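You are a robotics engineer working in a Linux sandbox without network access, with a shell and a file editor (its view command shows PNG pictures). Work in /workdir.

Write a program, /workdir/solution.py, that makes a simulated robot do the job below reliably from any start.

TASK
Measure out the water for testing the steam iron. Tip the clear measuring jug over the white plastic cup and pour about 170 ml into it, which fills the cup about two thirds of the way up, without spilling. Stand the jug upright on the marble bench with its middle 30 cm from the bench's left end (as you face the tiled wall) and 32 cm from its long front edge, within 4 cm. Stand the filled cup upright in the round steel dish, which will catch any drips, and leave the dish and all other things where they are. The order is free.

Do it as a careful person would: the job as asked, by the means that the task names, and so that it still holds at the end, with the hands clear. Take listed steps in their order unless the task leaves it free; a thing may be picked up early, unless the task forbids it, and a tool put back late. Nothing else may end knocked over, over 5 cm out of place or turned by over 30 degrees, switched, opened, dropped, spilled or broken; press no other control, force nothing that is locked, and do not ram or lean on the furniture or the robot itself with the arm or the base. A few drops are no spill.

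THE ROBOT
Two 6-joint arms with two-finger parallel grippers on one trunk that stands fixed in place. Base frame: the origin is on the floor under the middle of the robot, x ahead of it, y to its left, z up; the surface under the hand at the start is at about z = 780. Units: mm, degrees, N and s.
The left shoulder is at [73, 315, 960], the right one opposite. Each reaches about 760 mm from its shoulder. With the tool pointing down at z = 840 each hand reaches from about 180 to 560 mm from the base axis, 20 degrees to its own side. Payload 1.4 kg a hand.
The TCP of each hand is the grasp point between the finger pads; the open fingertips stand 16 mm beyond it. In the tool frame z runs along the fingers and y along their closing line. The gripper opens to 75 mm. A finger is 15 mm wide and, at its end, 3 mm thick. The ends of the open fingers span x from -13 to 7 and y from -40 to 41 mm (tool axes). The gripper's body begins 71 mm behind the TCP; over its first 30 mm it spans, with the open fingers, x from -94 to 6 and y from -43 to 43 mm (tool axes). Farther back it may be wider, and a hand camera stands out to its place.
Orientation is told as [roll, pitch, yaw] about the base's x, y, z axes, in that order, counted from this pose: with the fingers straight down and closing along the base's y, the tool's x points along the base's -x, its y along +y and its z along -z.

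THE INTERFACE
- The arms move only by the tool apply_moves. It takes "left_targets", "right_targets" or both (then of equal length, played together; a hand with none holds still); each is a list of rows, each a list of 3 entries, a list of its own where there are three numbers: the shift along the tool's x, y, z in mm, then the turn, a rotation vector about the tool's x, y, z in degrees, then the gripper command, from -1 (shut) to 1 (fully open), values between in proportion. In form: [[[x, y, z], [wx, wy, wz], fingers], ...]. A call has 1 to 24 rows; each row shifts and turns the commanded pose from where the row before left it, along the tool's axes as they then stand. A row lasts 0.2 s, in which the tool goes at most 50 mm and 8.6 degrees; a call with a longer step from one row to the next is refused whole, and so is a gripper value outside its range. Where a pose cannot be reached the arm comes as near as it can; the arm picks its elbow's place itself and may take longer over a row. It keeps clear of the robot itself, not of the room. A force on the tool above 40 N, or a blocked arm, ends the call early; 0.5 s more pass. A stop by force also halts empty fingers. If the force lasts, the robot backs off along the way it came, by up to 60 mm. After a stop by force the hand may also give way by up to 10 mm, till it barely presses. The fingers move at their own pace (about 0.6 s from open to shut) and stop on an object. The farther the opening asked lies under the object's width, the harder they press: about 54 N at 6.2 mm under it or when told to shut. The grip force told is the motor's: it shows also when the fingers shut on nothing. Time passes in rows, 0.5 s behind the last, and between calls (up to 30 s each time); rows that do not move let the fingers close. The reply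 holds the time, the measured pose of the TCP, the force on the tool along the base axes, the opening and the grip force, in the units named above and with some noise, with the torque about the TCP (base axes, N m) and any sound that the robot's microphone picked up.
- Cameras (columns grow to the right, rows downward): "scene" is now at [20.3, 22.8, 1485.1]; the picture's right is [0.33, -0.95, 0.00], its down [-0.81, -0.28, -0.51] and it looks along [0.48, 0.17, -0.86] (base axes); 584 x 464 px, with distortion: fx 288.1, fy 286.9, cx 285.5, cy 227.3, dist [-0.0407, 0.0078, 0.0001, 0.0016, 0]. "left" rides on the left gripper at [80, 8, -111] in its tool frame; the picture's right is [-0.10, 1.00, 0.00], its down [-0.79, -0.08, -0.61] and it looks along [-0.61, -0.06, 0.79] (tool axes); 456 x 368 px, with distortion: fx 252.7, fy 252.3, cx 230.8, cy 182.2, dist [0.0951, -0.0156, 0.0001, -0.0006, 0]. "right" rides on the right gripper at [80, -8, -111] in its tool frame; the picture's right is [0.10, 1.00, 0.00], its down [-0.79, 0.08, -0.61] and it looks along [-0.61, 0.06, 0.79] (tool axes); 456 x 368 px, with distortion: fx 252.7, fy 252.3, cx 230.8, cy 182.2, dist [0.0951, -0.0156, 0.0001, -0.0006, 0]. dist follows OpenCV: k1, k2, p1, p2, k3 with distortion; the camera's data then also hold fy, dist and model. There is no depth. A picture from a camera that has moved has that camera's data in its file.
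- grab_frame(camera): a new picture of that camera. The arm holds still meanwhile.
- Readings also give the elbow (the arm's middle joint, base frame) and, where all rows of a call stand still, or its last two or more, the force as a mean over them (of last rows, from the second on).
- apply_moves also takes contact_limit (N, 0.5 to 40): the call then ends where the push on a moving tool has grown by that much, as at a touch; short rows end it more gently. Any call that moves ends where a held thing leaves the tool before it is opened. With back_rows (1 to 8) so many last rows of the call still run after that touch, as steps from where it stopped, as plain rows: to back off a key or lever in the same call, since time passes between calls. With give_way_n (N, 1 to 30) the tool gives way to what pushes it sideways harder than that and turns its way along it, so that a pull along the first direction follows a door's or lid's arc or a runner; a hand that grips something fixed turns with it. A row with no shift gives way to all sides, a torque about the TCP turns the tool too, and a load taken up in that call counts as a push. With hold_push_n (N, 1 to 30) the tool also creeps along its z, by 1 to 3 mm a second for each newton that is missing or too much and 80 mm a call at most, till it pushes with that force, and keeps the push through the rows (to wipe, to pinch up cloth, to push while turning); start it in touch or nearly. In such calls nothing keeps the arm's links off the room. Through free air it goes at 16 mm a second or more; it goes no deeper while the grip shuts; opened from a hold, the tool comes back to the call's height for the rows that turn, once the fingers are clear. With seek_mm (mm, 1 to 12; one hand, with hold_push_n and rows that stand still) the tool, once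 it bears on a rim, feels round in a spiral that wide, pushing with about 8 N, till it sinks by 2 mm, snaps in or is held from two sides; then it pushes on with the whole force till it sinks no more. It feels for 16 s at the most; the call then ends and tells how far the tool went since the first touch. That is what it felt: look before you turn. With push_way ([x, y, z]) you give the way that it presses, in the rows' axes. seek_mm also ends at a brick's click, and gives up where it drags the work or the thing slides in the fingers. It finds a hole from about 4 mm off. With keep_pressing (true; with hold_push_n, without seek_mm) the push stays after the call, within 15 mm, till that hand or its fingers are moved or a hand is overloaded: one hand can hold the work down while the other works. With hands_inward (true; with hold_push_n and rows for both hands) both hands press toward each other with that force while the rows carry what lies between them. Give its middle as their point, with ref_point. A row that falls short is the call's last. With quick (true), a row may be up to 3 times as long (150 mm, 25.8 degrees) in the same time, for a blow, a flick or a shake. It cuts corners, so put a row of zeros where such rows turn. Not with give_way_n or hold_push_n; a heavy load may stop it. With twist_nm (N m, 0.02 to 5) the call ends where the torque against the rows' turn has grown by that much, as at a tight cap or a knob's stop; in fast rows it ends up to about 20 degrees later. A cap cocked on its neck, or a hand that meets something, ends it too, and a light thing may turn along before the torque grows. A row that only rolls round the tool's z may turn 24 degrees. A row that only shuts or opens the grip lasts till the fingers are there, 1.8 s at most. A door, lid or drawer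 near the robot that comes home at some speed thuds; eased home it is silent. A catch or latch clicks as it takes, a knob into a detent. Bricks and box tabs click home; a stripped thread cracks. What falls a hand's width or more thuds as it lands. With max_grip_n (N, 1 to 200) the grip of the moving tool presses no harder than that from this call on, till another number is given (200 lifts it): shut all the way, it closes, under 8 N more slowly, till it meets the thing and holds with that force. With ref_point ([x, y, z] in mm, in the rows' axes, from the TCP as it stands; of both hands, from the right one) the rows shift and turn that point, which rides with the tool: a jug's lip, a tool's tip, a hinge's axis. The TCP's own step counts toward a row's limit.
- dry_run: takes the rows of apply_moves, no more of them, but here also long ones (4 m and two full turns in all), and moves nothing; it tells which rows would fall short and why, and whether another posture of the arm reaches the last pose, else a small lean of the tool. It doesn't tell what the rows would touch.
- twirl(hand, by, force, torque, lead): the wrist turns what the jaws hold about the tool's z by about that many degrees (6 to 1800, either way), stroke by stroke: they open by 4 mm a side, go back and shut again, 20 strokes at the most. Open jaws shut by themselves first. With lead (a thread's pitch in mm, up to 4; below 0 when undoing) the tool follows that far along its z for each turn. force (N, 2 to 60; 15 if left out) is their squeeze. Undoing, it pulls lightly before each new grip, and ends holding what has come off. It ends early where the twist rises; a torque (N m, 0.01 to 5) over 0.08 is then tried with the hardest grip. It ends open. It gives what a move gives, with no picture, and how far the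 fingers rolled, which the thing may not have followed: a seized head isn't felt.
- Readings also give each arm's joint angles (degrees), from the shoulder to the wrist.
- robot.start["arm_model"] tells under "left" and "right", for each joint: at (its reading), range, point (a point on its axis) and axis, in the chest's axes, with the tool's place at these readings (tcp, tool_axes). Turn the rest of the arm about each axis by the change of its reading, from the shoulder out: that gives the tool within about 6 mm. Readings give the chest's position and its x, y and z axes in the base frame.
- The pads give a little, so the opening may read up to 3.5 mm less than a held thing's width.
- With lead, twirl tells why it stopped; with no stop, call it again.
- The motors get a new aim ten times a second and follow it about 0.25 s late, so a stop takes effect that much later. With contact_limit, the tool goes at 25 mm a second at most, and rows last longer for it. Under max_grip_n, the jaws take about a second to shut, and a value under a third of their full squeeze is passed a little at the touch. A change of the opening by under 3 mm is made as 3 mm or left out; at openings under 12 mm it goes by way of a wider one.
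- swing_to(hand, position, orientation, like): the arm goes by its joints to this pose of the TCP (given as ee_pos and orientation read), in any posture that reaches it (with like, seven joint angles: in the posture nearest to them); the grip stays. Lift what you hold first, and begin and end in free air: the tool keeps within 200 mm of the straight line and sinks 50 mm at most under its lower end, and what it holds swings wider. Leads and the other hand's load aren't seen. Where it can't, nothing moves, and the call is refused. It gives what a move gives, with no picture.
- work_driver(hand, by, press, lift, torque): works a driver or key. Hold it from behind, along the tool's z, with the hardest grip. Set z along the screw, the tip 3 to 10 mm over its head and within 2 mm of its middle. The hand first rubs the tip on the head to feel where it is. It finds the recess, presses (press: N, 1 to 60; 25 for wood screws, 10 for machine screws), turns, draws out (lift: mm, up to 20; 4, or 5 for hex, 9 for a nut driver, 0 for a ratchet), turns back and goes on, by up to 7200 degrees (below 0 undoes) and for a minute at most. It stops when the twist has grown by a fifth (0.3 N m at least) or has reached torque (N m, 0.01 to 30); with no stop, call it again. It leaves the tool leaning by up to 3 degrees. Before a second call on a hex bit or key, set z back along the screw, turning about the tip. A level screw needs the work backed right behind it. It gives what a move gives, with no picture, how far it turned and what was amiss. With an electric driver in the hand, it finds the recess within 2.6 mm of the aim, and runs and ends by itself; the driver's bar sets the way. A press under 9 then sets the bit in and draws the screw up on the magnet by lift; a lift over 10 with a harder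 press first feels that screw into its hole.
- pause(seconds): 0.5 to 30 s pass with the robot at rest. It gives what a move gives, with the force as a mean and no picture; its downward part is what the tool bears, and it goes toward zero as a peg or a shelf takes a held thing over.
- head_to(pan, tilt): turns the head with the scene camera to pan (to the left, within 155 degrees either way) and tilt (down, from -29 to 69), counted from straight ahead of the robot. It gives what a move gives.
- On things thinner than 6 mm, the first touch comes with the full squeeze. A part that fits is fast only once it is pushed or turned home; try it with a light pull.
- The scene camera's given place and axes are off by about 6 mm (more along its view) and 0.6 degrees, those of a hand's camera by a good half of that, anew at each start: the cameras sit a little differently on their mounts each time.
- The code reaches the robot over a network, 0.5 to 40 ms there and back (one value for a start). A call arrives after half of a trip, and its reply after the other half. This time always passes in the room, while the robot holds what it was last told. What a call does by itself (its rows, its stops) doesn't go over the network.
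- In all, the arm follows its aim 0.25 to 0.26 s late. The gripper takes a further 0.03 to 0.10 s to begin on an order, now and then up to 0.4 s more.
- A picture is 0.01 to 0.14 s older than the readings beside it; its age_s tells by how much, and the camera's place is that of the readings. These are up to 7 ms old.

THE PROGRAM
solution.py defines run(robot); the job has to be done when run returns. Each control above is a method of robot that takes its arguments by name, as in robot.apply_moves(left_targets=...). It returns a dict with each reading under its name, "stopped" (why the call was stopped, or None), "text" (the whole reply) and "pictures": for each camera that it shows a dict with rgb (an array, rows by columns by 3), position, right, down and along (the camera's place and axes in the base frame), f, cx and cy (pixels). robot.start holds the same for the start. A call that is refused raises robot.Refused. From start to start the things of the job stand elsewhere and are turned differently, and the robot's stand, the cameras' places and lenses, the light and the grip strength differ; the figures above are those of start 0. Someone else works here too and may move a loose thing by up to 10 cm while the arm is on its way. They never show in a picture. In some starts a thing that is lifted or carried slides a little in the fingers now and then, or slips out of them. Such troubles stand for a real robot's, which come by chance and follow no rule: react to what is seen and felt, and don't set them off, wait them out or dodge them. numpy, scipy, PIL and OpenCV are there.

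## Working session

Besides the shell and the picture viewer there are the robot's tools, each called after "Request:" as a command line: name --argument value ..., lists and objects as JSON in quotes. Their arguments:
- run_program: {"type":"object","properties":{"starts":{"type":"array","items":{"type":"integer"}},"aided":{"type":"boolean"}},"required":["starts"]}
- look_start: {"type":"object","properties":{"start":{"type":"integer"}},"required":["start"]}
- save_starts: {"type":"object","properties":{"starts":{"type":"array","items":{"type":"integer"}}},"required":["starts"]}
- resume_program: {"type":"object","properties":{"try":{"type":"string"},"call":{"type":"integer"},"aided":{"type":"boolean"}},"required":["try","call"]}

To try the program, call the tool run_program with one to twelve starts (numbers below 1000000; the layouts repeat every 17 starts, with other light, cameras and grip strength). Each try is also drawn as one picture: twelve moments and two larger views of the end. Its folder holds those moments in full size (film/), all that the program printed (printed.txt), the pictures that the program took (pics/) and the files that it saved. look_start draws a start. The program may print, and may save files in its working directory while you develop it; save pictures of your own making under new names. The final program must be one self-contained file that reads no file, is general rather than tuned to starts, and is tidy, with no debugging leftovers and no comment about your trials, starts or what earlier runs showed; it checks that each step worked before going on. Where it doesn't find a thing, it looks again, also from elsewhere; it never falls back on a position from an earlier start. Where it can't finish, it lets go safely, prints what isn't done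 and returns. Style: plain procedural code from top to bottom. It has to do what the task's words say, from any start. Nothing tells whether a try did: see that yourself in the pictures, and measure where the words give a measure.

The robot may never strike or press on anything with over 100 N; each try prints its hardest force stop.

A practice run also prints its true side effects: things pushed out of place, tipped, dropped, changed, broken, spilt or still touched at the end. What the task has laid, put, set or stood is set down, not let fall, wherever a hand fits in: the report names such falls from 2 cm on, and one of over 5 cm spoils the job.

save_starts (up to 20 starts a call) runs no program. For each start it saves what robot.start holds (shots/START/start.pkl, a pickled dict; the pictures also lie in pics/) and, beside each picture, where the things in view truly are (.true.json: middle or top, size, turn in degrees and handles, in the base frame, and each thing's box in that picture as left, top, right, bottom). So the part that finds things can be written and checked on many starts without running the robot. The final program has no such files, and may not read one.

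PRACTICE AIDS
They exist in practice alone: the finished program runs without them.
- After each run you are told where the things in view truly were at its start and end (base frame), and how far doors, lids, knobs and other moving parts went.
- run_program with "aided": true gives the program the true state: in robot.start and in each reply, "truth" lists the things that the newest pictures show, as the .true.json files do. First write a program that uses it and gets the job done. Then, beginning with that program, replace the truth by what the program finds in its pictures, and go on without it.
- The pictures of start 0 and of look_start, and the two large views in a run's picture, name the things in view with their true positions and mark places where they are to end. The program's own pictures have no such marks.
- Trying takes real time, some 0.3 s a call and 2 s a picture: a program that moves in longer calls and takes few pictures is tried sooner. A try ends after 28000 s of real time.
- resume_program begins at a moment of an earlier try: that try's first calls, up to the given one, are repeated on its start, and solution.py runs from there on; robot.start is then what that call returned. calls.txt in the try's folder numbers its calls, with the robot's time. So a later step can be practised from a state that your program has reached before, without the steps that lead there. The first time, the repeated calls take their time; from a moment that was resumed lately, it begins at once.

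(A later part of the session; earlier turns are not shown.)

```bash
cd /workdir/dev; cat plan.py
```

```text
# ---------------------------------------------------------------- planning

BENCH_Z = 780.0
WHY = {}  #dbg
CUP_HEIGHT, CUP_TOP, CUP_FOOT, CUP_FLOOR = 100.0, 37.0, 28.0, 2.0
DISH_HEIGHT, DISH_TOP, DISH_FLOOR = 42.0, 75.0, 14.0
LIP, GRIP_POINT, JUG_CENTRE = np.array([73.5, 0.0, 145.0]), np.array([-92.0, 0.0, 72.0]), np.array([5.0, 0.0, 42.0])
JUG_MIDDLE, JUG_LEAN, JUG_LIFT, GRIP_FLEX = 6.0, 70.0, 42.0, 5.0
CAMERA_AXES = {'left': np.array([[-0.10, 1.0, 0.0], [-0.79, -0.08, -0.61], [-0.61, -0.06, 0.79]]),
               'right': np.array([[0.10, 1.0, 0.0], [-0.79, 0.08, -0.61], [-0.61, 0.06, 0.79]])}
# Balls (x, y, z, radius) that cover the hand, in the tool's axes, and the jug, in its own.
HAND_BALLS = np.array([[0, 0, 0, 20], [-15, 25, -35, 25], [-15, -25, -35, 25], [-19, 20, -88, 35], [-19, -20, -88, 35],
                       [-69, 20, -88, 35], [-69, -20, -88, 35], [-44, 0, -135, 46], [80, 0, -111, 18], [40, 0, -118, 14]], float)
JUG_BALLS = np.array([[0, 0, 55, 55], [3, 0, 105, 64], [-90, 0, 50, 15]]
                     + [[*(32 * way(angle)[:2]), 15, 19] for angle in range(0, 360, 60)], float)


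def jug_axes(spout, tilt):
    return turn(UP, spout) @ turn([0, 1, 0], tilt)


def holding(jug, side, flex=GRIP_FLEX):
    """The tool pose that holds the jug (foot, spout heading, tilt) by its handle; the soft pads let it hang by flex."""
    foot, spout, tilt = jug
    return foot + jug_axes(spout, tilt) @ GRIP_POINT, jug_axes(spout, tilt - flex) @ tool_axes(-90.0 * side, JUG_LEAN)


def held_jug(pose, side):
    """The jug (foot, spout heading, tilt) that the tool holds at this pose."""
    spout = (pose[1] @ holding((np.zeros(3), 0.0, 0.0), side)[1].T)[:, 0]
    axes = jug_axes(heading(spout), np.degrees(np.arcsin(-spout[2])))
    return pose[0] - axes @ GRIP_POINT, heading(spout), np.degrees(np.arcsin(-spout[2]))


def pouring(cup, spout, tilt, near=1.0):
    """The jug with its lip over the cup and its wall clear of the rim, or, with near below 1, still short of that and higher."""
    slope = np.radians(tilt + 10.0)
    height = (30.0 * np.cos(slope) + 14.0) / np.sin(slope) + 20.0 * (1.0 - near)
    lip = cup + (CUP_HEIGHT + height) * UP - (45.0 - 38.0 * near) * way(spout)
    return lip - jug_axes(spout, tilt) @ LIP, spout, tilt


def parked(hand, swing, reach=230.0):
    return ARM_BASE[hand] + reach * way(swing) + 50.0 * UP, tool_axes(swing, 25.0)


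def drawn_back(pose, distance, rise=0.0):
    return pose[0] - distance * way(heading(pose[1][:, 2])) + rise * UP, pose[1]


def view_pose(hand, target, bearing, elevation, distance, spot=(0.0, -0.22), roll=0.0):
    """The tool pose from which the hand's camera has the target at this spot of its picture."""
    sight = np.cos(np.radians(elevation)) * way(bearing) - np.sin(np.radians(elevation)) * UP
    left = turn(sight, roll) @ way(bearing + 90.0)
    ray = np.array([spot[0], spot[1], 1.0]) @ CAMERA_AXES[hand]
    ray /= np.linalg.norm(ray)
    across = np.array([0.0, 1.0, 0.0]) - ray[1] * ray
    across /= np.linalg.norm(across)
    axes = np.column_stack([sight, left, np.cross(sight, left)]) @ np.array([ray, across, np.cross(ray, across)])
    return target - distance * sight - axes @ CAMERA_IN_TOOL[hand], axes


def placed(balls, point, axes):
    return np.column_stack([point + balls[:, :3] @ axes.T, balls[:, 3]])


def arm_balls(hand, pose):
    _, _, elbow, cuff, wrist, _ = arm_chain(hand, joints_for(hand, *pose)[0])[2]
    links = np.column_stack([[wrist, cuff, (elbow + 2 * cuff) / 3, (2 * elbow + cuff) / 3, elbow], [58, 50, 45, 45, 55]])
    return np.vstack([placed(HAND_BALLS, *pose), links])


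def jug_balls(jug):
    return placed(JUG_BALLS, jug[0], jug_axes(jug[1], jug[2]))


def gap_between(balls, others):
    return np.min(np.linalg.norm(balls[:, None, :3] - others[:, :3], axis=2) - balls[:, None, 3] - others[:, 3])


def obstacles(scene, *names):
    """Upright cylinders (x, y, radius, top) for these things, the robot's plate and the cluttered back of the bench."""
    sizes = {'cup': (CUP_TOP, CUP_HEIGHT), 'dish': (DISH_TOP, DISH_HEIGHT), 'jug': (62.0, LIP[2])}
    rows = [[-20.0, y, 145.0, 895.0] for y in range(-320, 321, 80)]
    if 'corner' in scene:
        rows.append([*(scene['corner'] + 5520.0 * way(scene['depth']))[:2], 5000.0, BENCH_Z + 300.0])
    rows += [[*scene[name][:2], sizes[name][0], BENCH_Z + sizes[name][1]] for name in names]
    if 'jug' in names:
        rows.append([*(scene['jug'] + GRIP_POINT[0] * way(scene['spout']))[:2], 15.0, BENCH_Z + LIP[2]])
    return np.array(rows)


def gap_to(balls, things):
    beside = np.linalg.norm(balls[:, None, :2] - things[:, :2], axis=2) - things[:, 2]
    above = balls[:, None, 2] - things[:, 3]
    outside = np.hypot(np.maximum(beside, 0.0), np.maximum(above, 0.0))
    return np.min(outside + np.minimum(np.maximum(beside, above), 0.0) - balls[:, None, 3])


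def loaded_room(pose, weight, centre):
    """The room that the left arm has with the jug, for the pose and for its command, and how far the wrist sags."""
    q, room = joints_for('left', *pose)
    yields = sag('left', q, weight, centre)
    return min(room, joints_for('left', *arm_chain('left', q - yields)[:2])[1]), abs(yields[3])


def jug_load_centre(side):
    return tool_axes(-90.0 * side, JUG_LEAN).T @ (JUG_CENTRE - GRIP_POINT)


def plan_travel(hand, start, goal, things):
    """Poses that take the empty hand to a goal: up, across and down, no higher than is needed to clear the things."""
    best = (-np.inf, None)
    for height in (900.0, 945.0, 990.0, 1035.0):
        first, last = [(point + max(height - point[2], 0.0) * UP, axes) for point, axes in (start, goal)]
        across = arc(hand, first, last)
        gap = gap_to(np.vstack([arm_balls(hand, pose) for pose in across]), things)
        merit = min(gap, 35.0) + 3.0 * min(joints_for(hand, *first)[1], joints_for(hand, *last)[1], 2.0) - height / 50.0
        if merit > best[0]:
            best = (merit, line(start, first, 20.0) + across + line(last, goal, 15.0))
    return best[1]


def plan_look(scene):
    """A pose from which the left camera looks down on the jug and all round it; it varies from one look to the next."""
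    options = []
    for off, elevation, distance in itertools.product(range(-40, 41, 10), (44, 52, 60), (250, 290, 330)):
        pose = view_pose('left', scene['jug'] + 80.0 * UP, heading(scene['jug'] - ARM_BASE['left']) + off, elevation, distance, (0.0, -0.42))
        room, gap = joints_for('left', *pose)[1], gap_to(arm_balls('left', pose), obstacles(scene, 'cup', 'dish', 'jug'))
        odd = abs(off) / 10.0 + abs(elevation - 52.0) / 3.0 + abs(distance - 290.0) / 20.0
        options.append((2.0 * min(room, 10.0) + min(gap, 30.0) - odd + 4.0 * RANDOM.random(), pose))
    return max(options, key=lambda option: option[0])[1]


def standoff(hand, pose):
    """How far back from a hold the hand first looks: as far as the arm can draw in."""
    return next((back for back in (80.0, 72.0, 64.0) if joints_for(hand, *drawn_back(pose, back))[1] > 5.0), 58.0)


def plan_side(scene):
    """From which side the jug's handle is taken: 1 with the spout to the hand's left, -1 with it to the right."""
    options = []
    for side in (1, -1):
        pose = holding((scene['jug'], scene['spout'], 0.0), side, 0.0)
        poses = [pose, drawn_back(pose, 60.0)]
        room = min(joints_for('left', *pose)[1] for pose in poses)
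        gap = gap_to(np.vstack([arm_balls('left', pose) for pose in poses]), obstacles(scene, 'cup', 'dish'))
        options.append((room + min(gap, 20.0), side))
    return max(options)[1]


def open_share(cup, jug, eye):
    """The share of the cup's inner wall, where the water is to rise, that an eye sees past the jug."""
    ring = np.array([way(angle) for angle in range(0, 360, 20)])
    hull = jug[0] + np.vstack([58.0 * ring + 145.0 * UP, 52.0 * ring + 60.0 * UP, LIP]) @ jug_axes(*jug[1:]).T
    wall = np.array([cup + 32.0 * way(heading(cup - eye) + angle) + height * UP for angle in range(-60, 61, 20) for height in (58.0, 74.0)])
    hull, wall = [np.float32(eye + (points - eye) * ((cup[2] + CUP_HEIGHT - eye[2]) / (points[:, 2:] - eye[2])))[:, :2] for points in (hull, wall)]
    hull = cv2.convexHull(np.ascontiguousarray(hull))
    return np.mean([cv2.pointPolygonTest(hull, point.tolist(), True) < -3.0 and flat(point - cup[:2]) < CUP_TOP - 3.0 for point in wall])


def plan_watch(cup, spout, side, tilt):
    """The best pose from which the right camera sees into the cup, and the jug beside it, with its merit."""
    jugs = [pouring(cup, spout, tilt - 17.0, 0.0), pouring(cup, spout, tilt - 8.0), pouring(cup, spout, tilt + 9.0)]
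    taken = np.vstack([arm_balls('left', holding(jug, side)) for jug in jugs] + [jug_balls(jug) for jug in jugs])
    ring = np.array([way(angle) for angle in range(0, 360, 45)])
    cup_points = np.vstack([cup + CUP_HEIGHT * UP + 45.0 * ring, cup + 34.0 * ring])
    jug_points = jugs[0][0] + np.vstack([58.0 * ring + 145.0 * UP, 52.0 * ring + 70.0 * UP]) @ jug_axes(*jugs[0][1:]).T
    best = (-np.inf, None)
    for ahead, elevation, distance in itertools.product((0, 15, 30, 45), (46, 51, 56), (250, 290, 330)):
        bearing = spout + side * (90.0 + ahead)
        eye = cup + CUP_HEIGHT * UP - distance * (np.cos(np.radians(elevation)) * way(bearing) - np.sin(np.radians(elevation)) * UP)
        sight = 25.0 * (open_share(cup, jugs[2], eye) - 1.0) - distance / 20.0 + elevation / 4.0 - abs(ahead - 20.0) / 15.0
        for spot, roll in itertools.product(((-0.3, -0.3), (0.0, -0.45), (0.3, -0.3)), range(-90, 91, 30)):
            pose = view_pose('right', cup + CUP_HEIGHT * UP, bearing, elevation, distance, spot, roll)
            room = joints_for('right', *pose)[1]
            if room < 8.0:
                continue
            local = (np.vstack([cup_points, jug_points]) - eye) @ pose[1] @ CAMERA_AXES['right'].T
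            x, y = local[:, 0] / local[:, 2], local[:, 1] / local[:, 2]
            free = (np.abs(x) < 0.8) & (y > -0.66) & (y < np.minimum(np.abs(x) - 0.19, 0.25))
            gap = gap_between(arm_balls('right', pose), taken)
            merit = (sight + 30.0 * free[:8].mean() + 10.0 * free[8:16].mean() + 10.0 * free[16:].mean()
                     + 0.8 * min(gap - 45.0, 0.0) + 0.3 * min(room - 16.0, 0.0))
            if gap > 22.0 and merit > best[0]:
                best = (merit, pose)
                WHY[round(spout)] = (round(merit), ahead, elevation, distance, spot, roll, round(room), round(gap), round(open_share(cup, jugs[2], eye), 2), free[:8].mean(), free[8:16].mean(), free[16:].mean())  #dbg
    return best


def plan_pour(scene, side, weight, tilt):
    """The spout's heading for pouring and the right hand's pose for watching it."""
    cup, options = scene['cup'], []
    for off in range(-60, 11, 5):
        spout = heading(cup - ARM_BASE['left']) + off + 90.0 * side
        jugs = [pouring(cup, spout, tilt - 17.0, 0.0), pouring(cup, spout, tilt), pouring(cup, spout, tilt + 12.0)]
        rooms, sags = zip(*[loaded_room(holding(jug, side), weight, jug_load_centre(side)) for jug in jugs])
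        gap = min(gap_to(np.vstack([arm_balls('left', holding(jug, side)), jug_balls(jug)]), obstacles(scene, 'dish')) for jug in jugs)
        if min(rooms) > 4.0 and gap > 5.0:
            options.append((2.0 * min(min(rooms) - 16.0, 0.0) + min(gap - 25.0, 0.0) - 4.0 * sags[0], spout))
    best = (-np.inf, None, None)
    for merit, spout in sorted(options, reverse=True):
        if merit + 41.0 > best[0]:
            sight, pose = plan_watch(cup, spout, side, tilt)
            best = max(best, (merit + sight, spout, pose), key=lambda plan: plan[0])
    if best[2] is None:
        raise Trouble('the cup stands where the jug cannot be tipped over it')
    return best[1:]


def jug_way(start, end, side, level, bulge):
    """Jug poses from start to end, upright at this level in between; the wrist swings about the arm's base, on a bulging way."""
    ends = []
    for jug in (start, end):
        grip, toward = holding(jug, side)[0], jug[1] - 90.0 * side
        reach = grip - 140.0 * way(toward) - ARM_BASE['left']
        ends.append(np.array([heading(reach), flat(reach), wrap(toward - heading(reach)), grip[2] - BENCH_Z - GRIP_POINT[2] - level, jug[2]]))
    jugs = []
    for t in np.linspace(0.0, 1.0, 25):
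        swing, reach, off = ends[0][:3] + ease(t) * (ends[1][:3] - ends[0][:3]) + np.sin(np.pi * ease(t)) * np.array(bulge)
        rise, tilt = ease(1.0 - t / 0.35) * ends[0][3:] + ease((t - 0.65) / 0.35) * ends[1][3:]
        grip = ARM_BASE['left'] + reach * way(swing) + 140.0 * way(swing + off)
        grip[2], spout = BENCH_Z + GRIP_POINT[2] + level + rise, swing + off + 90.0 * side
        jugs.append((grip - jug_axes(spout, tilt) @ GRIP_POINT, spout, tilt))
    return jugs


def plan_carry(start, end, side, weight, things, other_arm):
    """Tool poses, a short step apart, that take the jug from start to end on a clear way: low over the bench, if there is one."""
    ways = itertools.product((JUG_LIFT, 80.0, 145.0), (0.0, 12.0, -12.0), (0.0, -35.0, -70.0, -105.0), (0.0, 20.0, 40.0, -20.0))
    best = (-np.inf, None)
    for cost, level, bulge in sorted((level / 4.0 + np.linalg.norm(np.divide(bulge, [12.0, 35.0, 20.0])), level, bulge) for level, *bulge in ways):
        if 55.0 - cost < best[0]:
            break
        jugs = jug_way(start, end, side, level, bulge)
        balls = np.vstack([jug_balls(jug) for jug in jugs[3:-3]])
        if min(gap_to(balls, things), 35.0) + 20.0 - cost < best[0]:
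            continue
        poses = [holding(jug, side) for jug in jugs]
        room = min(loaded_room(pose, weight, jug_load_centre(side))[0] for pose in poses[2:-2:2])
        balls = np.vstack([balls] + [arm_balls('left', pose) for pose in poses[4:-4:2]])
        gap = min(gap_to(balls, things), gap_between(balls, other_arm))
        merit = min(gap, 35.0) + min(gap - 20.0, 0.0) + 2.0 * min(room, 10.0) + 4.0 * min(room - 4.0, 0.0) - cost
        if merit > best[0]:
            best = (merit, poses)
            WHY['carry'] = 'L%d b%s gap%d room%d' % (level, [int(b) for b in bulge], gap, room)  #dbg
    return thinned(best[1], 40.0, 8.0)


def thinned(poses, step, spin):
    """A path's poses after the first, evenly spaced."""
    points, turns = np.array([pose[0] for pose in poses]), Rotation.from_matrix([pose[1] for pose in poses])
    lengths = np.maximum(np.linalg.norm(np.diff(points, axis=0), axis=1) / step, np.degrees((turns[1:] * turns[:-1].inv()).magnitude()) / spin)
    marks = np.concatenate([[0.0], np.cumsum(lengths + 1e-6)])
    picks = np.linspace(0.0, marks[-1], int(marks[-1]) + 2)[1:]
    return list(zip(np.column_stack([np.interp(picks, marks, column) for column in points.T]), Slerp(marks, turns)(picks).as_matrix()))


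def plan_stand(scene, side, weight):
    """The jug standing at its place, turned so that the arm reaches it easily and the hand can draw back."""
    goal, options = scene['goal'], []
    for off in range(-60, 61, 5):
        spout = heading(goal - ARM_BASE['left']) + off + 90.0 * side
        jug = (goal + JUG_MIDDLE * way(spout), spout, 0.0)
        pose = holding(jug, side)
        back = drawn_back(pose, 70.0)
        room, yields = loaded_room((pose[0] + 30.0 * UP, pose[1]), weight, jug_load_centre(side))
        gap = gap_to(np.vstack([arm_balls('left', pose), arm_balls('left', back)]), obstacles(scene, 'cup', 'dish'))
        options.append((min(room, joints_for('left', *back)[1], 20.0) + min(gap, 35.0) - 0.5 * yields, jug))
    return max(options, key=lambda option: option[0])[1]


def cup_pose(foot, toward, lean, back=0.0):
    """The right tool pose that holds the cup by its sides, or that stands back from there."""
    return foot + 55.0 * UP - (4.0 + back) * way(toward), tool_axes(toward, lean)


def plan_cup(scene):
    """The lean of the right tool, and its headings for taking the cup and for standing it in the dish."""
    plans = []
    for lean in (66.0, 58.0):
        merits, headings = [], []
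        for foot, others in ((scene['cup'], ('jug', 'dish')), (scene['dish'] + DISH_FLOOR * UP, ('jug',))):
            options = []
            for off in range(-70, 71, 5):
                toward = heading(foot - ARM_BASE['right']) + off
                poses = [cup_pose(foot + rise * UP, toward, lean, back) for back, rise in ((0, 0), (0, 60), (70, 0), (70, 60))]
                room = min(joints_for('right', *pose)[1] for pose in poses)
                gap = gap_to(np.vstack([arm_balls('right', pose) for pose in poses]), obstacles(scene, *others))
                options.append((min(room, 14.0) - 14.0 + 0.7 * min(gap - 25.0, 0.0) - abs(off) / 25.0, toward))
            merits.append(max(options)[0])
            headings.append(max(options)[1])
        plans.append((min(merits) + lean / 2.0, lean, *headings))
    return max(plans)[1:]
```

```bash
cd /workdir/dev; cat see.py
```

```text
# ---------------------------------------------------------------- seeing

JUG_FOOT, JUG_TOP, JUG_WALL, JUG_FLOOR = 48.1, 58.7, 1.8, 4.0
SPOUT_REACH, SPOUT_WIDTH, USUAL_LEVEL = 12.0, 17.5, 80.0
HANDLE_LINE = np.vstack([[[-60.0, 131.5], [-68.0, 131.5], [-75.7, 131.5], [-82.6, 130.2], [-88.8, 126.1], [-92.9, 119.9]],
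                         np.linspace([-94.2, 113.0], [-91.5, 32.0], 10)])
HANDLE_THICK, HANDLE_WIDE, HANDLE_ROUND = 4.8, 10.0, 3.0
# Corners of a finger (from its inner face) and of the gripper's body, in the tool's axes.
FINGER = np.array([[8.2, 25.0, -62.0], [3.7, 7.0, -4.0], [3.7, 3.7, 17.0], [-14.2, 1.0, 14.0], [-34.0, -1.3, -38.0], [5.0, 0.0, -70.0], [5.0, 27.0, -70.0]])
GRIPPER_BODY = np.array([[x, y, z] for x, z in ((10.0, -66.0), (30.0, -85.0)) for y in (-45.0, 45.0)])


def study(picture):
    """A picture without its distortion, as maps of lightness, of tint toward teal and of edge directions, from blurred to sharp."""
    lens = np.array([[picture['f'], 0.0, picture['cx']], [0.0, picture['fy'], picture['cy']], [0.0, 0.0, 1.0]])
    maps = cv2.initUndistortRectifyMap(lens, np.array(picture['dist'], float), None, lens, picture['rgb'].shape[1::-1], cv2.CV_32FC1)
    logs = np.log(cv2.GaussianBlur(picture['rgb'].astype(np.float32), (0, 0), 0.6) + 12.0)
    inside = cv2.erode(cv2.remap(np.ones_like(logs[..., 0]), *maps, cv2.INTER_NEAREST), np.ones((3, 3)))
    logs = cv2.remap(logs, *maps, cv2.INTER_LINEAR, borderMode=cv2.BORDER_REPLICATE)
    gx, gy = cv2.Sobel(logs, -1, 1, 0) / 8.0, cv2.Sobel(logs, -1, 0, 1) / 8.0
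    xx, xy, yy = (gx * gx).mean(axis=2), (gx * gy).mean(axis=2), (gy * gy).mean(axis=2)
    usual = xx + yy + cv2.GaussianBlur(xx + yy, (0, 0), 2.0) + 15.0 * np.percentile((xx + yy)[inside > 0], 25) + 0.004 ** 2
    edges = np.dstack([1.5 * (yy - xx) / usual, -3.0 * xy / usual, inside]) * inside[..., None]
    return {'position': np.array(picture['position'], float), 'lens': lens @ np.array([picture['right'], picture['down'], picture['along']]),
            'edges': [cv2.GaussianBlur(edges, (0, 0), blur) for blur in (3.0, 1.6, 0.6)],
            'light': logs.mean(axis=2), 'teal': logs[..., 1:].mean(axis=2) - logs[..., 0]}


def project(picture, points):
    """The pixels (column, row) of points in the base frame."""
    points = np.asarray(points, np.float32)
    camera = np.column_stack([picture['lens'], -picture['lens'] @ picture['position']])
    return cv2.perspectiveTransform(points.reshape(-1, 1, 3), camera).reshape(*points.shape[:-1], 2)


def sample(image, pixels, outside=0.0):
    return cv2.remap(image, pixels, None, cv2.INTER_LINEAR, borderValue=(outside,) * 4)


def circle(radius, height, first=0.0, last=360.0, count=36):
    angles = np.radians(np.linspace(first, last, count + 1))
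    return np.column_stack([radius * np.cos(angles), radius * np.sin(angles), height + 0.0 * angles])


def pieces_of(curves):
    return np.concatenate([np.stack([curve[:-1], curve[1:]], axis=1) for curve in curves])


def flanks(foot, top, height, eye, count):
    """The two sides of a tapered vessel as the eye sees them, and the near arc of its foot."""
    spread = np.degrees(np.arccos(np.clip((foot + (top - foot) * eye[2] / height) / flat(eye), -1.0, 1.0)))
    first, last = heading(eye) - spread, heading(eye) + spread
    sides = [np.linspace(foot * way(angle), top * way(angle) + height * UP, count + 1) for angle in (first, last)]
    return sides + [circle(foot, 0.5, first, last, count)]


def jug_radius(height):
    return JUG_FOOT + (JUG_TOP - JUG_FOOT) * height / LIP[2]


# Each outline is a list of curves in the thing's own axes, as seen from an eye given in those axes.

def cup_outline(eye):
    half = 180.0 if eye[2] > CUP_HEIGHT else 75.0
    return [circle(CUP_TOP - 0.8, CUP_HEIGHT, heading(eye) - half, heading(eye) + half, int(half / 5.0))] + flanks(CUP_FOOT, CUP_TOP, CUP_HEIGHT - 3.0, eye, 10)


def dish_outline(eye):
    return [circle(DISH_TOP - 1.0, DISH_HEIGHT - 3.5), circle(63.5, DISH_FLOOR, heading(eye) + 80.0, heading(eye) + 280.0, 20)]


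def body_outline(eye):
    return [circle(JUG_TOP, LIP[2], count=60)] + flanks(JUG_FOOT, JUG_TOP, LIP[2], eye, 16)


def water_outline(eye, level):
    """The edge of the water in the upright jug; from below, the water itself bends the far half out of place."""
    half = 180.0 if eye[2] > level else 72.0
    return [circle(jug_radius(level) - JUG_WALL, level, heading(eye) - half, heading(eye) + half, int(half / 5.0))]


def jug_outline(eye):
    spout = SPOUT_REACH * np.exp(-(np.linspace(-180.0, 180.0, 61) / SPOUT_WIDTH) ** 2)
    centre = np.insert(HANDLE_LINE, 1, 0.0, axis=1)
    along = np.gradient(centre, axis=0)
    outward, normal = [v / np.linalg.norm(v, axis=1, keepdims=True) for v in (np.cross(along, [0.0, 1.0, 0.0]), np.cross(along, eye - centre))]
    offset = (HANDLE_ROUND * normal + (HANDLE_THICK - HANDLE_ROUND) * np.sign(np.sum(normal * outward, axis=1, keepdims=True)) * outward
              + (HANDLE_WIDE - HANDLE_ROUND) * np.sign(normal * [0.0, 1.0, 0.0]))
    floor = [circle(JUG_FOOT - 2.4, JUG_FLOOR, heading(eye) - 70.0, heading(eye) + 70.0, 12)] if eye[2] < USUAL_LEVEL else []
    return [circle(JUG_TOP + spout, LIP[2], -180.0, 180.0, 60), centre + offset, centre - offset] + body_outline(eye)[1:] + floor


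def agreement(picture, pieces, sharpness):
    """How well placed pieces of outline lie along the picture's edges, from -1 to 1, and the share of them that is in view."""
    ends = project(picture, pieces)
    dx, dy = np.moveaxis(ends[..., 1, :] - ends[..., 0, :], -1, 0)
    edges = sample(picture['edges'][sharpness], (ends[..., 0, :] + ends[..., 1, :]) / 2.0)
    along = (edges[..., 0] * (dx * dx - dy * dy) + edges[..., 1] * 2.0 * dx * dy) / (dx * dx + dy * dy + 1e-9)
    return along.mean(axis=1), edges[..., 2].mean(axis=1)


def fit(picture, outline, foot, axes, spread, level=None, rounds=18, count=240):
    """The pose near the given one at which an outline lies best on the picture's edges, found by narrowing random tries.

    spread holds what may be expected of the shifts (mm) and turns (degrees) in the base frame, and of the jug's water level.
    """
    random, middle = RANDOM, np.array([0.0, 0.0, 60.0])
    mean, scatter = np.zeros(7), np.eye(7)
    for step in range(rounds + 1):
        tries = np.vstack([mean, random.multivariate_normal(mean, scatter, count * (step < rounds))])
        changes = tries * spread
        turned = Rotation.from_rotvec(changes[:, 3:6], degrees=True).as_matrix() @ axes
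        feet = foot + axes @ middle + changes[:, :3] - turned @ middle
        eye = (picture['position'] - feet[0]) @ turned[0]
        water = water_outline(eye, level) if level else []
        pieces = pieces_of(outline(eye) + water)
        pieces = (pieces.reshape(-1, 3) @ turned.transpose(0, 2, 1) + feet[:, None]).reshape(len(feet), -1, 2, 3)
        if level:
            pieces[:, 1 - len(water[0]):] += (turned[:, :, 2] * changes[:, 6:])[:, None, None]
        scores, shown = agreement(picture, pieces, min(3 * step // rounds, 2))
        best = tries[np.argsort(0.002 * np.sum(tries ** 2, axis=1) - scores)[:count // 8]]
        mean, scatter = best.mean(axis=0), 0.3 * scatter + 0.7 * (best - mean).T @ (best - mean) / len(best)
    return {'foot': feet[0], 'axes': turned[0], 'level': level and level + changes[0, 6], 'score': scores[0] / max(shown[0], 0.55)}


def best_of(fits):
    return max(fits, key=lambda found: found['score'])


def search(picture, outline, foot, axes, spread, level=None, rounds=21, count=400):
    """The best fit of a thing in a hand's picture when the camera may point some degrees away from where it is read to."""
    camera = picture['position']
    sight, eye = foot + 60.0 * UP - camera, (camera - foot) @ axes
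    across = way(heading(sight) + 90.0)
    angles = np.array(list(itertools.product(np.arange(-11.0, 11.1, 0.8), repeat=2)))
    turns = Rotation.from_rotvec(angles @ [across, np.cross(sight, across) / np.linalg.norm(sight)], degrees=True).as_matrix()
    pieces = pieces_of(outline(eye) + (water_outline(eye, level) if level else [])) @ axes.T + foot - camera
    scores = agreement(picture, pieces @ turns.transpose(0, 2, 1)[:, None] + camera, 0)[0]
    fits = [fit(picture, outline, foot, axes, spread, level, rounds, count)]
    for _ in range(3):
        best = np.argmax(scores)
        fits.append(fit(picture, outline, camera + turns[best] @ (foot - camera), turns[best] @ axes, np.multiply(spread, 0.7), level, rounds, count))
        scores[np.linalg.norm(angles - angles[best], axis=1) < 2.5] = -1.0
    note('[%s]' % ' '.join('%.2f' % f['score'] for f in fits), end=' ')  #dbg
    return best_of(fits)


def fit_handle(picture, body):
    """The fit of the whole jug, from a fit of its round body and a search for its handle and spout."""
    turns = [body['axes'] @ turn(UP, angle) for angle in range(0, 360, 3)]
    pieces = [pieces_of(jug_outline((picture['position'] - body['foot']) @ axes)) @ axes.T + body['foot'] for axes in turns]
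    scores = agreement(picture, np.array(pieces), 1)[0]
    peaks = [k for k in np.argsort(-scores) if scores[k] >= max(scores[k - 1], scores[(k + 1) % len(scores)])]
    return best_of([fit(picture, jug_outline, body['foot'], turns[k], [3, 3, 3, 1.5, 1.5, 3, 2], body['level'], 12, 160) for k in peaks[:3]])


def hand_picture(arm):
    """A picture of the hand's camera. Open fingers tell where the camera truly sits; the gripper's own edges are blotted out."""
    hand = arm['hand']
    reply = arm['robot'].grab_frame(camera=hand)
    return hand_view(reply['pictures'][hand], read_pose(arm['reading'], hand), arm['reading'][hand + '_width'])


def hand_view(picture, pose, width):
    picture = study(picture)
    fingers = [(FINGER + [0.0, width / 2.0, 0.0]) * [1.0, side, 1.0] for side in (1.0, -1.0)]
    if width > 30.0:
        edges = [np.linspace(finger[k], finger[k + 1], 9) for finger in fingers for k in (0, 1, 3)]
        found = fit(picture, lambda eye: edges, *pose, [2.5, 2.5, 2.5, 0, 0, 0, 0], None, 12, 160)
        if found['score'] > 0.45:
            picture['position'] = picture['position'] + pose[0] - found['foot']
    free = np.ones(picture['light'].shape, np.float32)
    for corners in fingers + [GRIPPER_BODY]:
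        cv2.fillConvexPoly(free, cv2.convexHull(project(picture, pose[0] + corners @ pose[1].T).astype(np.int32)), 0.0)
    picture['edges'] = [edges * cv2.erode(free, np.ones((7, 7)))[..., None] for edges in picture['edges']]
    return picture


def find_bench(picture):
    """The bench's front left corner, where two long edges of the light top meet, the heading of its depth and the jug's goal; empty if unsure."""
    cell, half = 5.0, 260
    x, y = np.meshgrid(*[cell * np.arange(-half, half + 1)] * 2, indexing='ij')
    plan = sample(picture['light'], project(picture, np.dstack([x, y, np.full(x.shape, BENCH_Z)])), np.nan)
    brightest, best, bench = np.nanpercentile(plan, 95), 0.5, {}
    for depth in np.arange(-80.0, 80.1, 1.0):
        turned = cv2.warpAffine(plan, cv2.getRotationMatrix2D((half, half), -depth, 1.0), plan.shape, borderValue=np.nan)
        light = np.clip((turned - brightest + 1.1) / 0.4, 0.0, 1.0)
        front = np.clip((np.roll(turned, -1, 0) - np.roll(turned, 1, 0)) / 0.25, -1.0, 1.0) * np.roll(light, -2, 0)
        end = np.clip((np.roll(turned, 1, 1) - np.roll(turned, -1, 1)) / 0.25, -1.0, 1.0) * np.roll(light, 2, 1)
        front = cv2.blur(np.nan_to_num(front), (160, 1), anchor=(159, 0), borderType=cv2.BORDER_CONSTANT)
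        end = cv2.blur(np.nan_to_num(end), (1, 140), anchor=(0, 0), borderType=cv2.BORDER_CONSTANT)
        scores = (np.maximum(front, 0.0) * np.maximum(end, 0.0))[half:]
        ahead, aside = np.unravel_index(np.argmax(scores), scores.shape)
        if scores[ahead, aside] > best:
            best, corner = scores[ahead, aside], cell * (ahead * way(depth) + (aside - half) * way(depth + 90.0)) + BENCH_Z * UP
            bench = {'corner': corner, 'depth': depth, 'goal': corner + GOAL_FROM_FRONT * way(depth) + GOAL_FROM_END * way(depth - 90.0)}
    return bench


def likeness(picture, name, feet, turned, level):
    """From 0 to 1: whether the jug's water, the inside of the cup or the wall of the dish is as dark and tinted as it should be."""
    part, beside, light, teal = {
        'jug': (circle(40.0, level), circle(72.0, level), -0.27, 0.04),
        'cup': (circle(34.0, 78.0, 130.0, 230.0), np.vstack([circle(48.0, CUP_HEIGHT, 70.0, 290.0), circle(42.0, 0.0, -110.0, 110.0)]), -0.27, -0.06),
        'dish': (circle(69.0, 26.0, 100.0, 260.0), circle(50.0, DISH_FLOOR), -0.8, -0.08)}[name]
    part, beside = [project(picture, ring[::2] @ turned.transpose(0, 2, 1) + feet[:, None]) for ring in (part, beside)]
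    shares = [(np.median(sample(picture[kind], part), axis=1) - np.percentile(sample(picture[kind], beside), rank, axis=1)) / usual
              for kind, rank, usual in (('light', 70, light), ('teal', 50, teal))]
    return np.prod(np.interp(shares, [0.0, 0.5, 1.8, 2.6], [0.0, 1.0, 1.0, 0.0]), axis=0)


def scan(picture, name, places, level):
    """The best fit of the jug, the cup or the dish standing at one of these places; None if it isn't seen there."""
    outline, water, enough = {'jug': (body_outline, level, 0.35), 'cup': (cup_outline, None, 0.36), 'dish': (dish_outline, None, 0.5)}[name]
    eyes = picture['position'] - places
    turned = Rotation.from_euler('z', np.arctan2(eyes[:, 1], eyes[:, 0])[:, None]).as_matrix()
    alike = likeness(picture, name, places, turned, level)
    kept = np.argsort(-alike)[:1500]
    pieces = pieces_of(outline(np.array([np.median(np.hypot(eyes[kept, 0], eyes[kept, 1])), 0.0, eyes[0, 2]])))
    scores = alike[kept] * agreement(picture, pieces @ turned[kept].transpose(0, 2, 1)[:, None] + places[kept, None, None], 1)[0]
    fits = []
    for _ in range(3):
        best = kept[np.argmax(scores)]
        found = fit(picture, outline, places[best], turned[best], [5, 5, 1.5, 0, 0, 0, 8], water, 9, 120)
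        fits.append(dict(found, score=found['score'] * likeness(picture, name, found['foot'][None], turned[best][None], level)[0]))
        scores[np.linalg.norm(places[kept] - places[best], axis=1) < 25.0] = -1.0
    return best_of(fits) if best_of(fits)['score'] > enough else None


def in_place(picture, name, place, level):
    """The fit of a thing where it was last known to stand, though it is partly hidden or looks odd there; None if it isn't there."""
    outline, water, spread, enough = {'jug': (body_outline, level, 6, 0.45), 'cup': (cup_outline, None, 6, 0.45), 'dish': (dish_outline, None, 2, 0.25)}[name]
    found = fit(picture, outline, place, np.eye(3), [spread, spread, 0, 0, 0, 0, 4], water)
    return found if found['score'] > enough and flat(found['foot'] - place) < 4.0 * spread else None


def cup_inside(height):
    return CUP_FOOT - 1.5 + (CUP_TOP - CUP_FOOT) * height / CUP_HEIGHT


def waterline(picture, cup):
    """The height of the water in the cup, where its far wall turns darker and more teal; 0 if none shows."""
    eye = (picture['position'] - cup['foot']) @ cup['axes']
    angles, heights = np.radians(heading(eye) + np.arange(110.0, 251.0, 2.5))[:, None], np.arange(0.0, 95.0, 0.5)
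    wall = np.dstack([cup_inside(heights) * np.cos(angles), cup_inside(heights) * np.sin(angles), heights + 0.0 * angles])
    at_rim = wall + (eye - wall) * ((CUP_HEIGHT - heights) / (eye[2] - heights))[:, None]
    shown = cv2.erode(np.uint8(np.hypot(at_rim[..., 0], at_rim[..., 1]) < CUP_TOP - 2.5), np.ones((1, 13))) * (heights > 14.0)
    pixels = project(picture, wall @ cup['axes'].T + cup['foot'])
    kernel = np.concatenate([np.ones(8), [0.0], -np.ones(8)])[None] / 8.0
    teal, light = [np.sum(np.tanh(cv2.filter2D(sample(picture[kind], pixels), -1, kernel) / usual) * shown, axis=0)
                   / np.maximum(shown.sum(axis=0), 15) for kind, usual in (('teal', 0.04), ('light', -0.1))]
    steps = np.sqrt(np.maximum(teal, 0.0) * np.maximum(light, 0.0))
    note('wl %.2f' % steps.max(), end=' ')  #dbg
    return float(heights[np.argmax(steps)]) if steps.max() > 0.38 else 0.0
```

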